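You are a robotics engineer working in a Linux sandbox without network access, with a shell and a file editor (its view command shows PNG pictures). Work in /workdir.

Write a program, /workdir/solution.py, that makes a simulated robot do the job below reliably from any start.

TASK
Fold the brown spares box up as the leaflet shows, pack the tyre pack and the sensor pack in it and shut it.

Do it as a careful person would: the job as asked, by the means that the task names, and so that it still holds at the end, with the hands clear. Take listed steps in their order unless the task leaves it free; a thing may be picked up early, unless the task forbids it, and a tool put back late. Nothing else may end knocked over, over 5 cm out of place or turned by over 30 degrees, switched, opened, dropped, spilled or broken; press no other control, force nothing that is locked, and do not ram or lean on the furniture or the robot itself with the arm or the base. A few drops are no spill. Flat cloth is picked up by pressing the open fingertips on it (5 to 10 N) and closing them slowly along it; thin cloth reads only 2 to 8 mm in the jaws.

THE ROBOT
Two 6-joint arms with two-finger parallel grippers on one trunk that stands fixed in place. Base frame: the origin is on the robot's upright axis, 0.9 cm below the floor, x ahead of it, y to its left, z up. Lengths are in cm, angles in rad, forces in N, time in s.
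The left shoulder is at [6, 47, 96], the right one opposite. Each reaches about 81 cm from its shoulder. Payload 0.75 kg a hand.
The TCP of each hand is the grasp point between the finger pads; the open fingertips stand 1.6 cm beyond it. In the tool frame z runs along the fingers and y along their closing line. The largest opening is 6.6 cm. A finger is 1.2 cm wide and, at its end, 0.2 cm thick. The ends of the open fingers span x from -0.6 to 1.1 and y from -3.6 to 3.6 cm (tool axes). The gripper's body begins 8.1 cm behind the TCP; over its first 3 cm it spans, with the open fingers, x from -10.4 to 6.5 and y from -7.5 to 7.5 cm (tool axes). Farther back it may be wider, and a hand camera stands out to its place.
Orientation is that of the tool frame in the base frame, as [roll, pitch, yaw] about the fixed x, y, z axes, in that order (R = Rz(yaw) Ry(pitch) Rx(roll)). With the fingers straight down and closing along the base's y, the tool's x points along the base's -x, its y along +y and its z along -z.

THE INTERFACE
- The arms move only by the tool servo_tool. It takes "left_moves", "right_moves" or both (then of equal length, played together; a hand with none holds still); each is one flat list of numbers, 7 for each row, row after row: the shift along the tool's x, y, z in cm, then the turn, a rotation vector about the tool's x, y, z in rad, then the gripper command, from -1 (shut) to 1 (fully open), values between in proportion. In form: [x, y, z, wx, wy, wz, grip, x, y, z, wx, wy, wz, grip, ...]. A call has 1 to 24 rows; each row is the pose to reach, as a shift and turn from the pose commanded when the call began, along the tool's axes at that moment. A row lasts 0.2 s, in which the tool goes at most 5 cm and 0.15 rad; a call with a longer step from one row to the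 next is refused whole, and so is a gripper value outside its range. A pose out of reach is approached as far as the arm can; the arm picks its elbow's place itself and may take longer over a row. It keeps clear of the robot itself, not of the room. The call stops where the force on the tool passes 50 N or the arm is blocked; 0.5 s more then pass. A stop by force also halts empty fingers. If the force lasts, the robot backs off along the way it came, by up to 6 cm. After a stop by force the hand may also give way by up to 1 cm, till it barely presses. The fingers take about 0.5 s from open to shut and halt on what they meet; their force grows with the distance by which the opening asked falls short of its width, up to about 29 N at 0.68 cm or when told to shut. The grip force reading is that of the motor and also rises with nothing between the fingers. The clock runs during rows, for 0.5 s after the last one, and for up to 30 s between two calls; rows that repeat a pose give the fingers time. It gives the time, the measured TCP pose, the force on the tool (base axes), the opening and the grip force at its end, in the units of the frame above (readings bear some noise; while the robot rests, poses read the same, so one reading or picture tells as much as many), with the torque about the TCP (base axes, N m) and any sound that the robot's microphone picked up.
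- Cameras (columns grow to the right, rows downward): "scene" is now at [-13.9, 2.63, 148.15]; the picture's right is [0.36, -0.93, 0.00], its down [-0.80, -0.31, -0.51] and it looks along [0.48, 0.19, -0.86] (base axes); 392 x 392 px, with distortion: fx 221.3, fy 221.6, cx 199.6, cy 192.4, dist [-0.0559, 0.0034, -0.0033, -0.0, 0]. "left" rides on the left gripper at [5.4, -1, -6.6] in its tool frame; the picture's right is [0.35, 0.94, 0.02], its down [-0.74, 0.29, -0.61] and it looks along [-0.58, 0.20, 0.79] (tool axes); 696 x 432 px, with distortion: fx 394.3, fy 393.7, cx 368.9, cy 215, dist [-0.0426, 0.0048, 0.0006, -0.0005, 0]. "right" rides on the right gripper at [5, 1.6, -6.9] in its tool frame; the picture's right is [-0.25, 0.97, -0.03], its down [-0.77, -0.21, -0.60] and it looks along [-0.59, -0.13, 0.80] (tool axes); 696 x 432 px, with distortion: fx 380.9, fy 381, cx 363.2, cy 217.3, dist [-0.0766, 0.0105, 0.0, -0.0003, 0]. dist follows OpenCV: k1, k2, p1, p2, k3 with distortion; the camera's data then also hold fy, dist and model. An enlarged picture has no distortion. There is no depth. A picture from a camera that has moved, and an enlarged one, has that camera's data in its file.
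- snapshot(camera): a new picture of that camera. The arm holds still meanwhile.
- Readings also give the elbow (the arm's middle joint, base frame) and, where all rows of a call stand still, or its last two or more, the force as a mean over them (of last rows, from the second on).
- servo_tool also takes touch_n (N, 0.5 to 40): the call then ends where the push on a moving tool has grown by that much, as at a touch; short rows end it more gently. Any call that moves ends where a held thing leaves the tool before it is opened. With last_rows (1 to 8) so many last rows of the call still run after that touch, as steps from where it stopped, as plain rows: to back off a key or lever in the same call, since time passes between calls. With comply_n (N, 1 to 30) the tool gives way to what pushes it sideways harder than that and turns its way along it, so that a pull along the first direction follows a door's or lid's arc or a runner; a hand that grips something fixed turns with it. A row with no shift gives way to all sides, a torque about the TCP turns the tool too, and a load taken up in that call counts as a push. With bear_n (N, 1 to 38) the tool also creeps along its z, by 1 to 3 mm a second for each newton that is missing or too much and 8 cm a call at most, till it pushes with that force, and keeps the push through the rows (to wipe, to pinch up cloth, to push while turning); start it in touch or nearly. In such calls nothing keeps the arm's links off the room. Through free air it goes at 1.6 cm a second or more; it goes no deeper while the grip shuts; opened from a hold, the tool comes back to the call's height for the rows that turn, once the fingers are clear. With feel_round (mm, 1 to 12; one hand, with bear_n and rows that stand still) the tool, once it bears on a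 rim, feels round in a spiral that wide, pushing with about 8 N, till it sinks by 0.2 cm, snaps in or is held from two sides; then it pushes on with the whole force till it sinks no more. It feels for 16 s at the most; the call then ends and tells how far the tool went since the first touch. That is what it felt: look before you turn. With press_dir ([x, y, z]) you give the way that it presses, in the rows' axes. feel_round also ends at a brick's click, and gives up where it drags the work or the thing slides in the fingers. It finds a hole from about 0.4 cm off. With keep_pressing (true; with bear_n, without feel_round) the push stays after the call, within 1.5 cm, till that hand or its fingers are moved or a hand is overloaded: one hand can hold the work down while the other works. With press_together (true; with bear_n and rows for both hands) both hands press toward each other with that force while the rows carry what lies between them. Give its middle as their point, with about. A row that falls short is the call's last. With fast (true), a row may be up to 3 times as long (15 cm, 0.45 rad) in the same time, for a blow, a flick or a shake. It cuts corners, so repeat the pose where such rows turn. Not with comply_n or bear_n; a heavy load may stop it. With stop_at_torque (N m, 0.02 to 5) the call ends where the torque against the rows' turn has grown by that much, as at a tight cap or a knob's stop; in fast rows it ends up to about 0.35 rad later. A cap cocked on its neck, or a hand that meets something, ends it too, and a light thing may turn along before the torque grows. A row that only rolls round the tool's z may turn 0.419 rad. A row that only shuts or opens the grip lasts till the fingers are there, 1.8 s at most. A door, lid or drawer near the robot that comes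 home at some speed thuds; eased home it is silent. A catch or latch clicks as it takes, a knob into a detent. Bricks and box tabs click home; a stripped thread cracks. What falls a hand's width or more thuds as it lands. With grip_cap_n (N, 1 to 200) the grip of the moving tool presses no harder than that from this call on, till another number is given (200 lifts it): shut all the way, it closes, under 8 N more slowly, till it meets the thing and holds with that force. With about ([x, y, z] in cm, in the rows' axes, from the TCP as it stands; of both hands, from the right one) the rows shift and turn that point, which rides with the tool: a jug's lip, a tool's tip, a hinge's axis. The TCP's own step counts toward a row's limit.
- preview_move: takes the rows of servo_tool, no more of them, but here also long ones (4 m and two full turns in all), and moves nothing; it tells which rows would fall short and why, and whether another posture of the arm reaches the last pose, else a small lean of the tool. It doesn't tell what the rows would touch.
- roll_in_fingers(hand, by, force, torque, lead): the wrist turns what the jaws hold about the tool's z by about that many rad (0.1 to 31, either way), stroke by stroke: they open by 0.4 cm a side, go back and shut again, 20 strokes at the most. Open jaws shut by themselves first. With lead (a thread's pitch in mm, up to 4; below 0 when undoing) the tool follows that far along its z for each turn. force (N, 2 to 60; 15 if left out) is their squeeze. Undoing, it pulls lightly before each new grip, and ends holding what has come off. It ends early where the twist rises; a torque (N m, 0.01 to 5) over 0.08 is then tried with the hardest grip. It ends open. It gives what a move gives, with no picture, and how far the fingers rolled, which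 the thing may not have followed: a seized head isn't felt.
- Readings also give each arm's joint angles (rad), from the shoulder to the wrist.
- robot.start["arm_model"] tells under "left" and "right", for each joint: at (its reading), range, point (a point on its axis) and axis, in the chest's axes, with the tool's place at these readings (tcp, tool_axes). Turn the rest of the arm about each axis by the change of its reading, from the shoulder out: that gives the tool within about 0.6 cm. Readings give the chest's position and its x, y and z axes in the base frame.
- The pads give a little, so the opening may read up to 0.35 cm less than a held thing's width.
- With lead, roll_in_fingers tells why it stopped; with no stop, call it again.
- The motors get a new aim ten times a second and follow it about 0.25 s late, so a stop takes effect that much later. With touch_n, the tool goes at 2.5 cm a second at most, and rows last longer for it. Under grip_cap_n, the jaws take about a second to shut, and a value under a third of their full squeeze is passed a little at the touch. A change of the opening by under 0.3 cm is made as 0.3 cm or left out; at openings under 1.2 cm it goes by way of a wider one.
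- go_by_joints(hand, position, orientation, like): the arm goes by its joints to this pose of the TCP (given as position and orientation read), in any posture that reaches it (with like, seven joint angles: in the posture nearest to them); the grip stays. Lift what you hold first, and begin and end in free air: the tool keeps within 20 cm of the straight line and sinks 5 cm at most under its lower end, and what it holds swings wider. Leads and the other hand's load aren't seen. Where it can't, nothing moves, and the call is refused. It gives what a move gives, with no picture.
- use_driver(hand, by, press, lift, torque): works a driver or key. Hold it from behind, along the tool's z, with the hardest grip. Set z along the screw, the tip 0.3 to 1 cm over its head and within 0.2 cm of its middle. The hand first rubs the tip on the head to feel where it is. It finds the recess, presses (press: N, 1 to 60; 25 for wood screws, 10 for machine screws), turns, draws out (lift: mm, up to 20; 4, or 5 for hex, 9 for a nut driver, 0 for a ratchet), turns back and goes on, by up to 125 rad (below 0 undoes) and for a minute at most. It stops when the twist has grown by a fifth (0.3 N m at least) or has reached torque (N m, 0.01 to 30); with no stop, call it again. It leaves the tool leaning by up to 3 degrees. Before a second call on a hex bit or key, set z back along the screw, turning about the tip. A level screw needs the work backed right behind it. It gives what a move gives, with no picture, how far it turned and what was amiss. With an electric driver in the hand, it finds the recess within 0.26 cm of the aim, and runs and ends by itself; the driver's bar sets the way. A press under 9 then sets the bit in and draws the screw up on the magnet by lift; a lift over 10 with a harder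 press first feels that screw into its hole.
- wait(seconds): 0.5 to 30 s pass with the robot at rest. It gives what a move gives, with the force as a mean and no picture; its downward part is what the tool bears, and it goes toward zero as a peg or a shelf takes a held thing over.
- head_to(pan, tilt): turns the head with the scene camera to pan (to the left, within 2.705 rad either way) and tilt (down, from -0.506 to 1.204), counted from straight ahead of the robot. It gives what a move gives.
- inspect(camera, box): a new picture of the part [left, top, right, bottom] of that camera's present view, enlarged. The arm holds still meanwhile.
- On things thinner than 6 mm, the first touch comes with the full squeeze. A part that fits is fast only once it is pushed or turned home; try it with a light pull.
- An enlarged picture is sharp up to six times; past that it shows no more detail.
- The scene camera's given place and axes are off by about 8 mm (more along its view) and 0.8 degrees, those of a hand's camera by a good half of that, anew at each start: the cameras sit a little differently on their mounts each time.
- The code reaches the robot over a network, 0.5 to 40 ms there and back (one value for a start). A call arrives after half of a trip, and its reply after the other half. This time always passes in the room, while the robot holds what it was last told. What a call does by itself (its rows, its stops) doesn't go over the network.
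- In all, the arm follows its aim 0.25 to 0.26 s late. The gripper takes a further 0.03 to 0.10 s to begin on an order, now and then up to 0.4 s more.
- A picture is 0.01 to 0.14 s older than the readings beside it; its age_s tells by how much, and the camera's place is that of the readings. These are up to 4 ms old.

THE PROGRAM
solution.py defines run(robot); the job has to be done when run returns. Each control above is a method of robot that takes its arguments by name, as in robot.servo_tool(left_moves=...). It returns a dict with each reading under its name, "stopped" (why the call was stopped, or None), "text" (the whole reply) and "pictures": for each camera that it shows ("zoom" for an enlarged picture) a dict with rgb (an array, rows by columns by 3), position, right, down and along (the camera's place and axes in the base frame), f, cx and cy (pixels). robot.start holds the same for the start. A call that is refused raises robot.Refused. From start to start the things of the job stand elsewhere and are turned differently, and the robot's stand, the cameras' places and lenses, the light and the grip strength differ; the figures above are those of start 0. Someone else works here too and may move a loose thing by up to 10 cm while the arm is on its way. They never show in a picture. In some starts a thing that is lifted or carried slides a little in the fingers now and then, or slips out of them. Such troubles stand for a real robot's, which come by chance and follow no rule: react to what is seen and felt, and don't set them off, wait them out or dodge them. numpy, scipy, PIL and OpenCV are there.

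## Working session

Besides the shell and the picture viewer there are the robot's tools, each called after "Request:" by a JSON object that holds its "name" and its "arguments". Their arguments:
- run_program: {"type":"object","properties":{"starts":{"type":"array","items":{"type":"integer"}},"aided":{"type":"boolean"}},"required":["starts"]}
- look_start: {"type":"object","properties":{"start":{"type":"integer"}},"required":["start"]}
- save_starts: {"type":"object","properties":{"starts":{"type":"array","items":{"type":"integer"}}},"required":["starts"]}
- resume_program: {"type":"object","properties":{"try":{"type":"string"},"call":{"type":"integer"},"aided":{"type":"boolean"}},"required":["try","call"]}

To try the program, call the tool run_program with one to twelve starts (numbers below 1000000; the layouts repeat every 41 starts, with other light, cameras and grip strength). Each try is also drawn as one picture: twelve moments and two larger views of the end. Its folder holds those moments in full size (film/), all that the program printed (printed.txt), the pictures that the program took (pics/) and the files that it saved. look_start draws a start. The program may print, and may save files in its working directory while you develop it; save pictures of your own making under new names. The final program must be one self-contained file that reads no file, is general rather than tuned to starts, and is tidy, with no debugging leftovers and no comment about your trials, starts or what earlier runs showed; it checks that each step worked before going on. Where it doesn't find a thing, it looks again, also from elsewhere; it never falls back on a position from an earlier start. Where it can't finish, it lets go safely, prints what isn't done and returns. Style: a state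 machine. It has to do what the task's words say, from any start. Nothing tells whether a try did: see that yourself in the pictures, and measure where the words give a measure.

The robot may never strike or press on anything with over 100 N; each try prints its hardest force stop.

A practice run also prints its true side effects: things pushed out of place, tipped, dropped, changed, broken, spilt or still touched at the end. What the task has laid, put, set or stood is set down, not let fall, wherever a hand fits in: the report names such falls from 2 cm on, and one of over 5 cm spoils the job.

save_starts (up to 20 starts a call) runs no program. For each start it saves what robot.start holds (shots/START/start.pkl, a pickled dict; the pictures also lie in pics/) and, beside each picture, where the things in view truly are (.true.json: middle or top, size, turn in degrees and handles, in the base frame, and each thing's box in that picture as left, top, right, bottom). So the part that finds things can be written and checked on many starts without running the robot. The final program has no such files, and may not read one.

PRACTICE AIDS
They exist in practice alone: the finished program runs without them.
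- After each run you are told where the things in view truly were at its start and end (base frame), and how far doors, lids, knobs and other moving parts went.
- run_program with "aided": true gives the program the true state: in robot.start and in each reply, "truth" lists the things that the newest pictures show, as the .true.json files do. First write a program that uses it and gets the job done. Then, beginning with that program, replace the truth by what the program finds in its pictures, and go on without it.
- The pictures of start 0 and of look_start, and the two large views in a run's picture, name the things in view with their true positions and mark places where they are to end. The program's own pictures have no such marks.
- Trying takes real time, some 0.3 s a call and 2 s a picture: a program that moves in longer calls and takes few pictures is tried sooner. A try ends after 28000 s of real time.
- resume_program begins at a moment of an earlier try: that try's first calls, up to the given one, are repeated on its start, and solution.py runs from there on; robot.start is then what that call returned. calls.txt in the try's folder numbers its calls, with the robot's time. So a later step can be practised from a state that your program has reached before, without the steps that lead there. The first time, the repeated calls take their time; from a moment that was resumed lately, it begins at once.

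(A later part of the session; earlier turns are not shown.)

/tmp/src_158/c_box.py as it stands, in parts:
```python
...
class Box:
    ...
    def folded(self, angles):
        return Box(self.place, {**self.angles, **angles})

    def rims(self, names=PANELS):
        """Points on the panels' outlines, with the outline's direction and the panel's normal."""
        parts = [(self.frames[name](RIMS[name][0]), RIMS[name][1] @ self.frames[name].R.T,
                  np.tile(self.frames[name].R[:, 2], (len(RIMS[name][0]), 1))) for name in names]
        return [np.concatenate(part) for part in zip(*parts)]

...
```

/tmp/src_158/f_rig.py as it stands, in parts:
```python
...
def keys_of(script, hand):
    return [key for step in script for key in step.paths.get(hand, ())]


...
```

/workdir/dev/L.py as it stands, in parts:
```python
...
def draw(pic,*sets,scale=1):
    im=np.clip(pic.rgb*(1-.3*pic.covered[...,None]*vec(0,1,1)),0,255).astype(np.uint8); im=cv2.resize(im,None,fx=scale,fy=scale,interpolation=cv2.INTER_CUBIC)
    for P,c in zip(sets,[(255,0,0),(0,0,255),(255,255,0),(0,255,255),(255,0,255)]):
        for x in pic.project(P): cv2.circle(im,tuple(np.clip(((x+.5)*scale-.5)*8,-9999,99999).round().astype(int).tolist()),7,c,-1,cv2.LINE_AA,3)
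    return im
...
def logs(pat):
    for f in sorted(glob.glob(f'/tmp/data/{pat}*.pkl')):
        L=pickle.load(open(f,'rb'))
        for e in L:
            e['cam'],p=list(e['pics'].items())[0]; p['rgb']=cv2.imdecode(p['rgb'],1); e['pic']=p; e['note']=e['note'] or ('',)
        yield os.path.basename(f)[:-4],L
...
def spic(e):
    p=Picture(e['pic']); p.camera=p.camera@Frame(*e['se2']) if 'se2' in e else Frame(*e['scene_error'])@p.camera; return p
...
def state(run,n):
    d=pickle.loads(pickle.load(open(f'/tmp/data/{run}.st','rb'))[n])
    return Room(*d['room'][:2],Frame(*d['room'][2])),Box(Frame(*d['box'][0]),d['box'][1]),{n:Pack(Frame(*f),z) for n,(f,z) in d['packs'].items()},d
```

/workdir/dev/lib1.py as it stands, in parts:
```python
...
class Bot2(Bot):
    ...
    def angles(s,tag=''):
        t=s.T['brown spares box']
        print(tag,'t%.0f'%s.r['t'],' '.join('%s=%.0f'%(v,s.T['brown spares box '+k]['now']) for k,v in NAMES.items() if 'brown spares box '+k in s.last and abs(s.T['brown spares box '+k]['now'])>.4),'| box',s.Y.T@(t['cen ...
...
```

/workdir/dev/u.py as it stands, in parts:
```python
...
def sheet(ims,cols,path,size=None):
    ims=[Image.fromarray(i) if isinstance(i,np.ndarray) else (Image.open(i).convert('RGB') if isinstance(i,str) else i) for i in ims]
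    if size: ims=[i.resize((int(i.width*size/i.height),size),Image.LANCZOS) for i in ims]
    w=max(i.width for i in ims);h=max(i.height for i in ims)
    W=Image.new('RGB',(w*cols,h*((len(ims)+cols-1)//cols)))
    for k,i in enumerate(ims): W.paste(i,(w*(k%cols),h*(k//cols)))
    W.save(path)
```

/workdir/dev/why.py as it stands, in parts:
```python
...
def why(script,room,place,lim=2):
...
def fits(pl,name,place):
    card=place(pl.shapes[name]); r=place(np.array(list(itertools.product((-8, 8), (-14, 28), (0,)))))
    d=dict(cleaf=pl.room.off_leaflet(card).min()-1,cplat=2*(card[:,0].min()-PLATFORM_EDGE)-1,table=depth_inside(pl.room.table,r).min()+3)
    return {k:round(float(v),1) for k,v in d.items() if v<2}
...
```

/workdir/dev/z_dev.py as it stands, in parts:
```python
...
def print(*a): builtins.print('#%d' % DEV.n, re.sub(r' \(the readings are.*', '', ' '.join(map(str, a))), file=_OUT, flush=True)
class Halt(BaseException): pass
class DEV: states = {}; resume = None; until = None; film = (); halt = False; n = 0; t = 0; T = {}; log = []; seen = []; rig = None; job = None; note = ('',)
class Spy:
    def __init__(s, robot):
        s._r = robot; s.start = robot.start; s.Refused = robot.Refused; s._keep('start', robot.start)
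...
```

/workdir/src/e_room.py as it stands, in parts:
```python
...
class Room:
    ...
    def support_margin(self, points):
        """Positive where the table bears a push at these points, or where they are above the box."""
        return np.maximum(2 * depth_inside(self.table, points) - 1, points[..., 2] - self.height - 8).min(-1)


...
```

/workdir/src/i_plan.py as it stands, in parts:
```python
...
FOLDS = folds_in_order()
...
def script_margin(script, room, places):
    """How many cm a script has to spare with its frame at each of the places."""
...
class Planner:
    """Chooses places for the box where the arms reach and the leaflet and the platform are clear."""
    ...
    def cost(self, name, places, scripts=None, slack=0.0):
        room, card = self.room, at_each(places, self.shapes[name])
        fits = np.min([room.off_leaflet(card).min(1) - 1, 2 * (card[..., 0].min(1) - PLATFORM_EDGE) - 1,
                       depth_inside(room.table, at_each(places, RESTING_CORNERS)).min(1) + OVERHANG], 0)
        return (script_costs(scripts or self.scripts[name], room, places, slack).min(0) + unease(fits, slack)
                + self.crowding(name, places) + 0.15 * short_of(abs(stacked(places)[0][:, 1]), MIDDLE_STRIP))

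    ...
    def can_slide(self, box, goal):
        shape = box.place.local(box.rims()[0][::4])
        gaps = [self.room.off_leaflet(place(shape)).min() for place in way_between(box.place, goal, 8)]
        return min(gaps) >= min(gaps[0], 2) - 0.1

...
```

View /tmp/a.png

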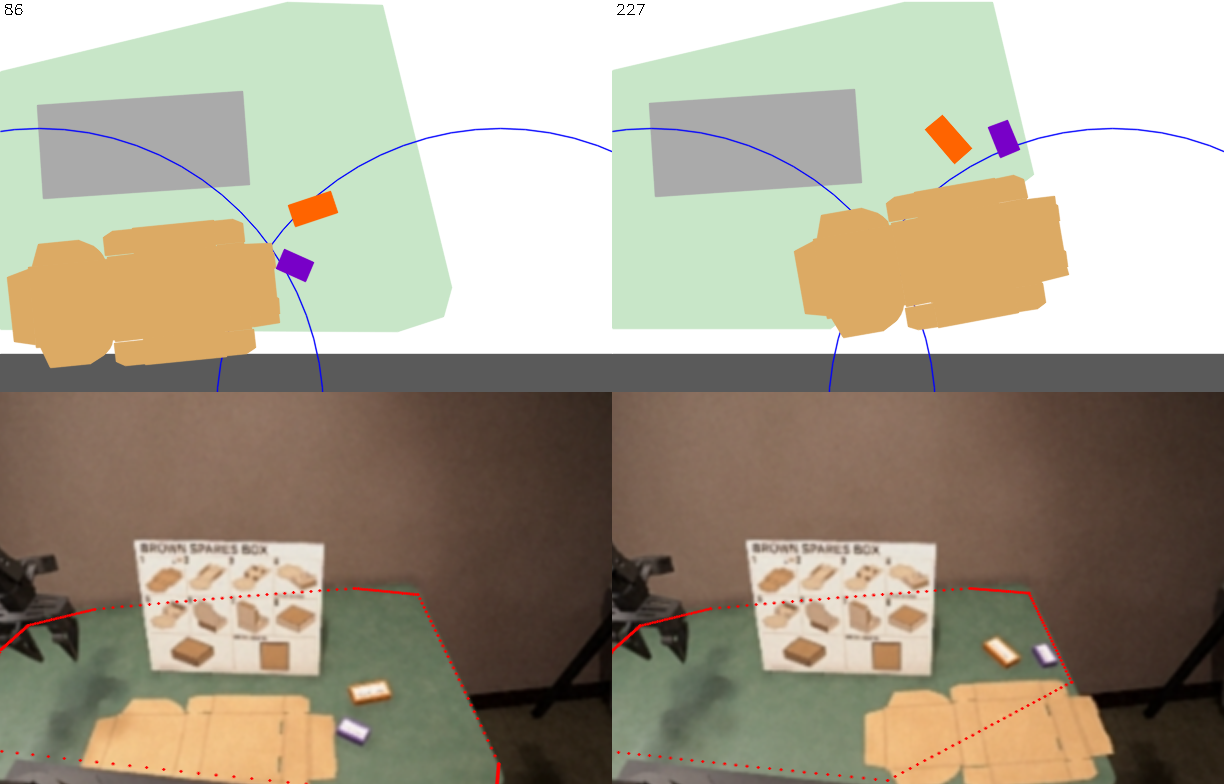

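```bash
cd /workdir && cut -c1-200 runs/161_start69/out.txt | head -42; echo; cut -c1-200 runs/161_start70/out.txt; echo; cut -c1-200 runs/161_start111/out.txt
```

```text
#22 one view is left out: the left hand has no clear way
#22 one view is left out: the left hand has no clear way
#76 cal [-0.33  0.3  -0.1   0.11]
#76 leaflet [49. 10.] 4
#81 at 29.2 6.3 24 > clear s[ 35. -36.]
#96 > clear t[ 32. -24.]
#111 > shift 35 -26 6
#128 at 33.1 -10.0 8 > shift 34 -24 0
#145 at 34.2 -24.6 -3 > shift 34 -26 0
#160 at 34.1 -27.1 -2 > calibrate t[ 63. -22.]
#213 one view is left out: the right hand has no clear way
#232 cal [-0.33  0.08 -0.17  0.28]
#232 leaflet [49. 10.] 2
#235 > lid
#256 > shift 39 -30 18
#273 at 38.2 -30.9 5 > shift 39 -30 18
#288 at 38.5 -30.2 9 > lid
#309 LID=32 > shift 39 -30 18
#319 at 39.0 -29.9 18 > far side lift
#339 fS=28 fW=14 LID=26 at 39.8 -29.5 19 > shift 38 -28 6
#351 at 37.6 -27.8 6 > near side lift
#351 fold: the hands have no room for the next step
#355 > near side lift
#355 fold: the hands have no room for the next step
#359 > near side lift
#359 fold: the hands have no room for the next step
#363 nW=-5(0) > near side lift
#363 fold: the hands have no room for the next step
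#367 > near side lift
#370   MSG ["right hand out of reach, approached as far as the arm can: row 4 (row 4: the arm would meet the robot's body; short by 0.6 cm and 0.017 rad)"]
#388 nS=25(29) nW=11(16) at 37.3 -27.9 5 > shift 34 -16 6
#400 LID=31 at 33.8 -16.1 6 > far side
#416 nS=29 fS=89 fB=-13 fF=-15 > shift 36 -10 6
#428 at 36.2 -9.9 6 > near side
#444 nS=86 nB=-12 nF=-11 > near back ear
#460 nS=83 nB=92 LID=24 > far back ear
#476 fS=84(79) nB=90(76) fB=91 at 36.8 -10.3 5 > shift 38 -16 12
#488 LID=30 at 37.4 -16.1 12 > near front ear
#504 nF=88 > far front ear
#520 fF=85 > front wall lift
#539 nB=85(77) FW=18 LID=22 > front
#558 WT=59(54) > roll

#18 one view is left out: the left hand has no clear way
#78 cal [ 0.16 -0.   -0.1   0.79]
#78 leaflet [43. 49.] 48
#83 at 35.2 19.4 41 > clear t[ 42. -10.]
#98 > clear s[54. -2.]
#108 > clear s[ 47. -10.]
#123 > shift 38 -2 12
#140 at 36.7 2.2 15 > shift 38 -2 12
#157 at 38.3 -3.7 10 > calibrate t[ 53. -23.]
#230 cal [ 0.28  0.2  -0.12  0.56]
#230 leaflet [43. 48.] 48
#233 > clear t[ 52. -23.]
#246 > shift 41 -4 12
#261 at 42.4 -4.3 16 > lid
#281 LID=29 at 43.3 -5.0 15 > shift 40 -2 12
#293 at 39.4 -2.1 11 > shift 40 -2 12
#303 at 40.2 -1.9 12 > far side lift
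#322 fS=34(28) fW=16 at 40.7 -1.7 14 > shift 48 0 6
#334 at 47.5 0.0 6 > shift 48 0 6
#344 > near side lift
#362 nS=28(33) fS=28 nW=17(21) > shift 40 8 12
#374 at 39.8 7.9 11 > far side
#390 fS=87 at 39.4 8.3 16 > near side
#406 nS=85 nB=-12 nF=-12 > near back ear
#424 nS=82 nB=94 nW=17 LID=25 ERR[ 0.03 -0.03  1.11] > far back ear
#442 fS=83(79) fB=93(89) > near front ear
#458 nF=88 > far front ear
#474 fF=86 > front wall lift
#493 nS=77 FW=16(21) LID=27 > shift 40 -2 18
#505 at 39.8 -2.0 18 > front
#525 WT=64(54) > shift 42 -2 6
#535 at 42.4 -2.0 6 > roll
#576 nS=86 fS=87 nB=92 FW=49 WT=108(52) IW=0(63) at 42.6 -1.8 7 > roll
#600   MSG ['heard: click, click']
#610 fF=84(90) FW=89 WT=80 IW=98 > lock
#623 WT=80(90) IW=98(89) > far wing
#639 nB=86(82) fW=99 BW=-5 LID=15 > near back ear
#657 fS=92 nB=97 at 42.6 -1.3 7 > shift 44 -10 12
#669 at 43.9 -9.7 11 ERR[ 0.07  0.1  -1.13] > near wing
#686 nW=93 LID=7 > clear t[ 53. -26.]
#699 > clear t[ 51. -24.]
#712 > clear t[ 54. -23.]
#725 > clear t[ 51. -24.]
#738 > clear t[ 54. -23.]
#741 clear: the tyre pack has moved
#746 > clear t[ 54. -23.]
#759 > clear t[ 51. -24.]
#772 > clear t[ 54. -23.]
#785 nF=92 > clear t[ 51. -24.]
#798 > clear t[ 54. -23.]
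#811 > clear t[ 51. -24.]
#811 Stopped, because "clear" was tried too often. Not done: lid, back wall lift, flap, back wall, shut, tyre pack, sensor pack.
#811 sim 1378 real 1375 cpu 168

#79 cal [ 0.16 -0.07 -0.08  0.62]
#79 leaflet [43. 49.] 48
#84 at 35.3 19.4 41 > clear t[ 42. -11.]
#99 > clear s[54. -2.]
#109 > clear s[45. -9.]
#124 > shift 38 -2 12
#141 at 36.6 12.5 30 > shift 38 -2 12
#158 at 37.1 8.3 24 > shift 38 -2 12
#175 at 37.4 -3.0 14 > calibrate t[ 52. -23.]
#246 cal [ 0.42  0.09 -0.23  0.56]
#246 leaflet [43. 48.] 48
#249 > clear t[ 52. -23.]
#262 > clear t[ 51. -22.]
#275 > shift 39 0 18
#290 > shift 39 0 18
#305 > shift 39 0 18
#320 > shift 39 0 18
#335 > shift 39 0 18
#350 > shift 40 -2 12
#365 at 37.9 -2.6 14 > shift 39 0 18
#380 > shift 40 -2 12
#395 at 38.4 -2.6 15 > shift 40 -2 12
#410 > shift 39 0 18
#425 > clear t[ 52. -19.]
#438 > shift 40 -2 12
#453 at 39.4 -2.2 16 > lid
#473 LID=33 > shift 40 -2 12
#483 at 40.3 -1.9 12 > far side lift
#517 fS=38(28) fW=16(12) LID=27 > shift 48 0 6
#530 LID=30 at 47.4 -0.2 5 > near side lift
#563 nS=26 nW=10 at 47.8 0.1 6 > shift 40 8 12
#588 fS=33(28) at 39.8 8.0 12 > far side
#617 fS=87 fB=-10 fF=-12 > near side
#646 nS=85 nB=-9 nF=-9 > near back ear
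#675 nB=86 LID=26 > far back ear
#708 fB=101 > near front ear
#738 nS=80 nF=89 > far front ear
#767 fS=83 fF=84 > front wall lift
#801 FW=17 > shift 42 -4 12
#830 LID=29 at 42.5 -3.9 12 > front
#865 WT=61(55) > roll
#895   MSG ['heard: click, click']
#918 nS=89 fS=88 fF=84(90) FW=90 WT=80 IW=98 > lock
#945 WT=81(90) IW=98(89) > near back ear
#978 nB=93 at 42.3 -3.2 12 > far wing
#1012 nB=90 fW=-15(101) LID=15 > shift 40 0 18
#1012 Stopped, because "shift" was tried too often. Not done: lid, far wing lift, far wing, near wing, back wall lift, flap, back wall, shut, tyre pack, sensor pack.
#1012 sim 1381 real 1402 cpu 160
```

```bash
cd /workdir && grep -v "The box" /tmp/sim_all.txt; cat > /tmp/t.py <<'E'
import sys; sys.path.insert(0,'dev')
from why import *
for run,n in (('161_start69',339),('161_start69',351)):
    room,box,P,d=state(run,n); pl=Planner(room) if n==339 else pl; S=list(FOLDS['near side lift'].scripts(box.angles)); print(room.table.round().tolist(),box.angles['lid'])
    m=np.array([script_margin(s,room,pl.places+[box.place]) for s in S]); c=pl.cost('near side lift',pl.places+[box.place],S)
    k=m[:,-1].argmax(); print('here',m[k,-1],why(S[k],room,box.place))
    for i in np.argsort(c[:-1])[:5]:
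        k=m[:,i].argmax(); Q=pl.places[i]; print(Q.p,round(Q.yaw),round(c[i]),round(m[k,i],1),k,why(S[k],room,Q),fits(pl,'near side lift',Q),pl.can_slide(box,Q), room.support_margin(Q(np.array([keys_of(S[k],'right')[3].p]))))
E
OMP_NUM_THREADS=1 python3 /tmp/t.py; sed -n 150,289p src/d_see.py
```

```text
2 1 146s M(51,-3) CAL - Ct Rs Cs [35 -6 0]rt CAL l [38 -10 12] [38 -10 12] [38 -10 12] fsl [39 -12 0] Rt [39 -2 12] ns [39 -8 0] nw [35 -4 0] l P P
10 0 57s CAL Ct Cs [38 -12 12]rt [38 -12 12]rt Ct [40 -18 18]rt CAL l [40 -16 6] nsl [39 -10 12] fs [40 -10 12] ns [40 -10 12] nbe [40 -8 0] nw [35 -4 6] l P P
10 1 69s M(47,-28) CAL - Cs [35 -18 6]rt Ct [40 -16 18]rt Cs [40 -18 18]rt CAL l [40 -14 6] nsl [39 -10 12] fs [40 -10 12] ns [39 -8 0] nw [35 -6 6] l P P
[[80.0, -50.0], [83.0, -47.0], [80.0, 65.0], [78.0, 67.0], [34.0, 68.0], [24.0, 66.0], [24.0, -51.0], [39.0, -53.0]] 26.25
here -2.3739421199485546 {'l.plat@18/33': -2.4}
[ 38.75 -28.    73.31] 6 9 1.0 7 {'l.plat@18/33': 1.0, 'r.plat@1/6': 1.5, 'r.elbow@0/6': 1.5} {'cleaf': 0.8} False 7.509304318572688
[ 38.75 -30.    73.31] 6 10 1.0 7 {'l.plat@18/33': 1.0, 'r.plat@1/6': 1.5, 'r.elbow@0/6': 1.7} {'cleaf': 0.9} False 7.526325441062092
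[ 37.5  -26.    73.31] 0 12 0.8 5 {'l.plat@18/33': 1.7, 'r.plat@1/6': 0.8} {'cleaf': 0.1} False 4.021231134373899
[ 37.5  -28.    73.31] 0 12 0.8 5 {'l.plat@18/33': 1.7, 'r.plat@1/6': 0.8} {'cleaf': 0.1} False 4.038252256863302
[ 37.5  -30.    73.31] 0 12 0.8 5 {'l.plat@18/33': 1.7, 'r.plat@1/6': 0.8} {'cleaf': 0.2} False 4.055273379352705
[[80.0, -50.0], [83.0, -47.0], [80.0, 65.0], [78.0, 67.0], [34.0, 68.0], [24.0, 66.0], [24.0, -51.0], [39.0, -53.0]] 29.75
here -0.43177859280010294 {'l.plat@18/33': -0.4, 'r.plat@1/6': 0.1, 'r.elbow@1/6': 0.0}
[ 38.75 -28.    73.31] 6 9 1.0 7 {'l.plat@18/33': 1.0, 'r.plat@1/6': 1.5, 'r.elbow@0/6': 1.5} {'cleaf': 0.8} False 7.509304318572688
[ 38.75 -30.    73.31] 6 10 1.0 7 {'l.plat@18/33': 1.0, 'r.plat@1/6': 1.5, 'r.elbow@0/6': 1.7} {'cleaf': 0.9} False 7.526325441062092
[ 37.5  -26.    73.31] 0 12 0.8 5 {'l.plat@18/33': 1.7, 'r.plat@1/6': 0.8} {'cleaf': 0.1} False 4.021231134373899
[ 37.5  -28.    73.31] 0 12 0.8 5 {'l.plat@18/33': 1.7, 'r.plat@1/6': 0.8} {'cleaf': 0.1} False 4.038252256863302
[ 37.5  -30.    73.31] 0 12 0.8 5 {'l.plat@18/33': 1.7, 'r.plat@1/6': 0.8} {'cleaf': 0.2} False 4.055273379352705
        place = box.place

        def moved(change):
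            return place.nudged(vec(change[0], change[1], 0, 0, 0, change[2]))

        def camera(change):
            return place @ moved(change).inverse() @ picture.camera

        fit = least_squares(lambda change: np.r_[edges.misses(camera(change)), change],
                            np.zeros(3), loss='cauchy', f_scale=within / 4)
        box = box.at(moved(fit.x))
    return box, edges.agreement(camera(fit.x))


def fit_camera(picture, place, ranges):
    """Moves the picture's camera to where a flat blank at this place looks as it does.

    Gives the edges' agreement and the information that they hold on the camera's pose.
    """
    given, points = picture.camera, place(TOP_EDGES[0])
    out = np.cross(TOP_EDGES[1] @ place.R.T, given.p - points)
    out, red = out / norm(out)[:, None], picture.rgb[..., 0] / 255
    for within in ranges:
        edges, camera = Edges(picture, red, points, out, within), picture.camera

        def misses(change):
            moved = camera.nudged(change)
            return np.r_[edges.misses(moved), 0.1 * within * given.change_to(moved) / CAMERA_DOUBT]

        fit = least_squares(misses, np.zeros(6), loss='cauchy', f_scale=within / 5)
        picture.camera = camera.nudged(fit.x)
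    return edges.agreement(picture.camera), fit.jac.T @ fit.jac


def locate_camera(picture, blank):
    """Finds the true pose of a picture's camera from the flat blank, and gives the information on it."""
    given, fits = picture.camera, []
    for lift, reach in ((0, 8), (0, 0), (-2.5, 6), (2.5, 6)):
        picture.camera = replace(given, p=given.p + lift * EZ)
        if reach:
            apparent = search_box(picture, blank, reach, swing=8)
            picture.camera = blank.place @ apparent.place.inverse() @ picture.camera
        with suppress(Trouble):
            fit_camera(picture, blank.place, (28, 18, 10))
            fits.append((*fit_camera(picture, blank.place, (6, 3, 2)), picture.camera))
            if fits[-1][0] > 0.9:
                break
    agreement, information, picture.camera = max(fits, key=lambda fit: fit[0], default=(0, None, given))
    if agreement < 0.75:
        raise Trouble('the blank is not clear in the picture')
    return information


# ---------------------------------------------------------------- measuring the creases

IN_LINE = {'back wall': 'lid', 'lid': 'flap', 'front wall': 'wall top'}
FINER_STEPS = {'back wall': 0.4, 'lid': 0.5, 'front wall': 0.7}
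SMALL_SHIFTS = np.diag((0.08, 0.08, 0, 0, 0, 0.3))[[0, 1, 5]]


class Likeness:
    """Rates a box by how well its area and its visible edges and creases match a picture."""

    def __init__(self, picture, card, in_view, blur):
        def slope(image):
            return np.stack(np.gradient(image), -1)

        def blurred(image, width):
            return cv2.GaussianBlur(image.astype(np.float32), (0, 0), width)

        warmth = blurred(picture.warmth, 0.8)
        table, rise = np.percentile(warmth[in_view], 30), slope(warmth)
        like_card = np.clip(4 * (warmth - table) / (card[0] - 0.35 * card[1] - table) - 2, -1, 1)
        inward = rise / (norm(rise)[..., None] + 0.02)
        # Summed over an area, this gives the drop in warmth across the area's outline.
        enclosed = -np.gradient(inward[..., 0], axis=0) - np.gradient(inward[..., 1], axis=1)
        edge = blurred(norm(slope(picture.light)) + norm(rise), 1)
        edge = np.maximum(edge - np.median(edge), 0)
        self.picture = picture
        self.worth = np.concatenate([blurred(in_view * image, blur).ravel() for image in (
            enclosed + 0.03 * like_card, 0.1 * (edge / (edge + 0.03) - 0.3))])

    def __call__(self, box):
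        def drawn(points):
            return np.round(16 * self.picture.project(points)).astype(np.int32)

        origins, turns = stacked(box.frames.values())
        turns = np.swapaxes(turns, 1, 2)
        area, lines = drawing = np.zeros((2, *self.picture.light.shape), np.uint8)
        for corners in drawn(origins[:, None] + CORNERS @ turns):
            cv2.fillConvexPoly(area, cv2.convexHull(corners), 1, shift=4)
        strokes = origins[STROKE_PANELS, None] + STROKES @ turns[STROKE_PANELS]
        strokes = strokes[~STROKE_ON_CREASE | (abs(vec(*box.angles.values())) > 25)[STROKE_PANELS]]
        strokes = strokes[box.depth(self.picture.camera.p, strokes.mean(1), [CARD / 2]) > 0.996]
        cv2.polylines(lines, drawn(strokes), False, 1, 3, shift=4)
        return self.worth @ drawing.ravel()


def ways_to_vary(names):
    """Functions that change a box by some steps: in its place, in one crease, or in two in a line."""
    def shifted(way, box, steps):
        return box.at(box.place.nudged(steps * way))

    def bent(rates, box, steps):
        return box.folded({name: np.clip(box.angles[name] + steps * rate, -40, 150)
                           for name, rate in rates.items()})

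    bends = [{name: FINER_STEPS.get(name, 1)} for name in names]
    bends += [{name: 1, IN_LINE[name]: -1.15} for name in names if IN_LINE.get(name) in names]
    return [partial(bent, rates) for rates in bends] + [partial(shifted, way) for way in SMALL_SHIFTS]


def fit_creases(picture, card, box, expected):
    """The box as the picture shows it, after work that should have left the expected angles.

    Creases that were folded before may have crept a little; those that lie flat are left alone.
    """
    def climb(box, guess, likeness, names, steps):
        def rating(box):
            return likeness(box) - sum(
                (2 if name in expected else 10) * np.log1p(((box.angles[name] - guess.angles[name]) / 6) ** 2)
                for name in loose)

        best = rating(box)
        for vary in 2 * ways_to_vary(names):
            others = [vary(box, way * step) for step in steps for way in (1, -1)]
            best, box = max([(best, box), *zip(map(rating, others), others)], key=lambda fit: fit[0])
        return best, box, guess

    loose = [name for name in PANELS if name in expected or box.angles[name] > 20]
    pixels = np.argwhere(np.ones(picture.light.shape))[:, ::-1]
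    in_view = picture.shows(picture.on_level(pixels, box.place.p[2]).reshape(picture.rgb.shape))
    rough, fair, fine = (Likeness(picture, card, in_view, blur) for blur in (3, 2, 0.8))
    fits = []
    for guess in [box, box.folded(expected)] if expected else [box]:
        start = climb(guess, guess, rough, [name for name in loose if name in expected], range(6, 49, 6))[1]
        fits.append(climb(start, guess, fair, loose, (3, 7, 12, 20)))
    return climb(*max(fits, key=lambda fit: fit[0])[1:], fine, loose, (0.7, 1.5, 3))[1]
```

```bash
cd /workdir && pkill -f sim.py; cat > /tmp/t.py <<'E'
import sys; sys.path.insert(0,'dev')
from why import *
ims=[]
for name,L in logs('161_start111'):
    for e in L:
        if e['n']>975 and e['note'][0]=='see_box': print(e['n'],e['cam'],e['note'])
    e=[e for e in L if e['n']>980 and e['note'][0]=='see_box'][0]
    room,box,P,d=state(name,1012); p=spic(e)
    ims=[draw(p),draw(p,box.rims()[0]),draw(p,box.folded({'far wing':101}).rims()[0])]
    print([ (e['n'],e['note'][0],e['cam']) for e in L if e['n']>985])
    ims+=[draw(spic(e)) for e in L if e['n']>985 and e['note'][0]=='see_packs'][:3]
sheet(ims,3,'/tmp/a.png')
E
OMP_NUM_THREADS=1 python3 /tmp/t.py
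```

```text
990 zoom ('see_box', 'far wing', 'tyre pack', {'far wing': 94, 'back wall': 0, 'lid': 8})
[(990, 'see_box', 'zoom'), (991, 'extra', 'zoom'), (992, 'extra', 'zoom'), (993, 'see_packs', 'zoom'), (994, 'see_packs', 'zoom'), (995, 'see_packs', 'zoom'), (997, 'see_packs', 'scene'), (998, 'see_packs', 'zoom'), (999, 'see_packs', 'zoom'), (1001, 'see_packs', 'scene'), (1002, 'see_packs', 'zoom'), (1003, 'see_packs', 'zoom'), (1004, 'see_packs', 'zoom'), (1005, 'see_packs', 'zoom'), (1007, 'see_packs', 'scene'), (1008, 'see_packs', 'zoom'), (1009, 'see_packs', 'zoom'), (1010, 'see_packs', 'zoom'), (1011, 'see_packs', 'zoom'), (1012, 'see_packs', 'zoom')]
```

View /tmp/a.png

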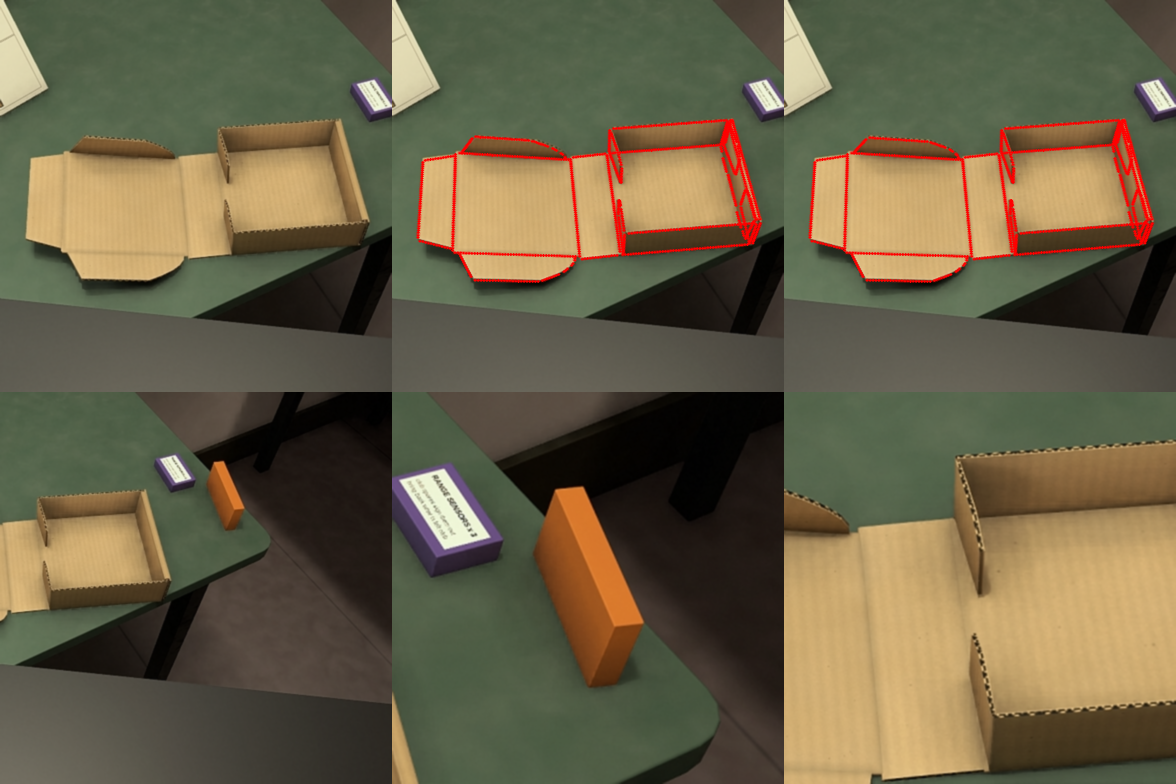

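```bash
cd /workdir && ls /tmp/data | wc -l; du -sh /tmp/data; df -h /tmp | tail -1; cat > /tmp/t.py <<'E'
import sys; sys.path.insert(0,'dev')
from why import *
ims=[]
for name,L in logs('161_start111'):
    last=None
    for e in L:
        t=e['T'].get('tyre pack'); c=t and (tuple(np.round(t['centre'])),round(t['yaw']/5)*5)
        if c!=last: print(e['n'],e['note'][:3],t['centre'],t['yaw']); last=c
    ims=[draw(spic(e)) for e in L if e['note'][0]=='see_box' and e['n'] in [*range(270,276),*range(420,500)]][:8]
sheet(ims,4,'/tmp/a.png')
E
OMP_NUM_THREADS=1 python3 /tmp/t.py
```

```text
400
5.9G	/tmp/data
/dev/vda        252G   16G   66G  20% /
4 ('survey', None, None) [42.0, -10.8, 75.1] 130.0
95 ('see_box', 'lid', 'tyre pack') [51.7, -23.5, 75.1] 52.0
260 ('see_box', 'lid', 'tyre pack') [50.0, -21.9, 75.3] 30.0
273 ('see_box', 'lid', 'tyre pack') [50.5, -19.9, 75.3] 30.0
348 ('see_box', 'lid', 'tyre pack') [50.5, -19.6, 75.3] 27.0
363 ('see_box', 'lid', 'tyre pack') [51.1, -19.6, 75.3] 28.0
378 ('see_box', 'lid', 'tyre pack') [51.1, -19.5, 75.3] 27.0
393 ('see_box', 'lid', 'tyre pack') [51.7, -19.5, 75.3] 27.0
423 ('see_box', 'lid', 'tyre pack') [51.8, -19.4, 75.3] 27.0
436 ('see_box', 'lid', 'tyre pack') [50.4, -20.3, 75.3] 29.0
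451 ('see_box', 'lid', 'tyre pack') [51.4, -20.0, 75.3] 28.0
481 ('see_box', 'far side lift', 'tyre pack') [51.4, -20.5, 75.3] 24.0
499 ('see_box', 'far side lift', 'tyre pack') [53.9, -19.9, 77.8] 25.0
525 ('see_box', 'near side lift', 'tyre pack') [53.7, -20.4, 75.3] 20.0
546 ('see_box', 'near side lift', 'tyre pack') [55.1, -23.4, 76.9] 14.0
```

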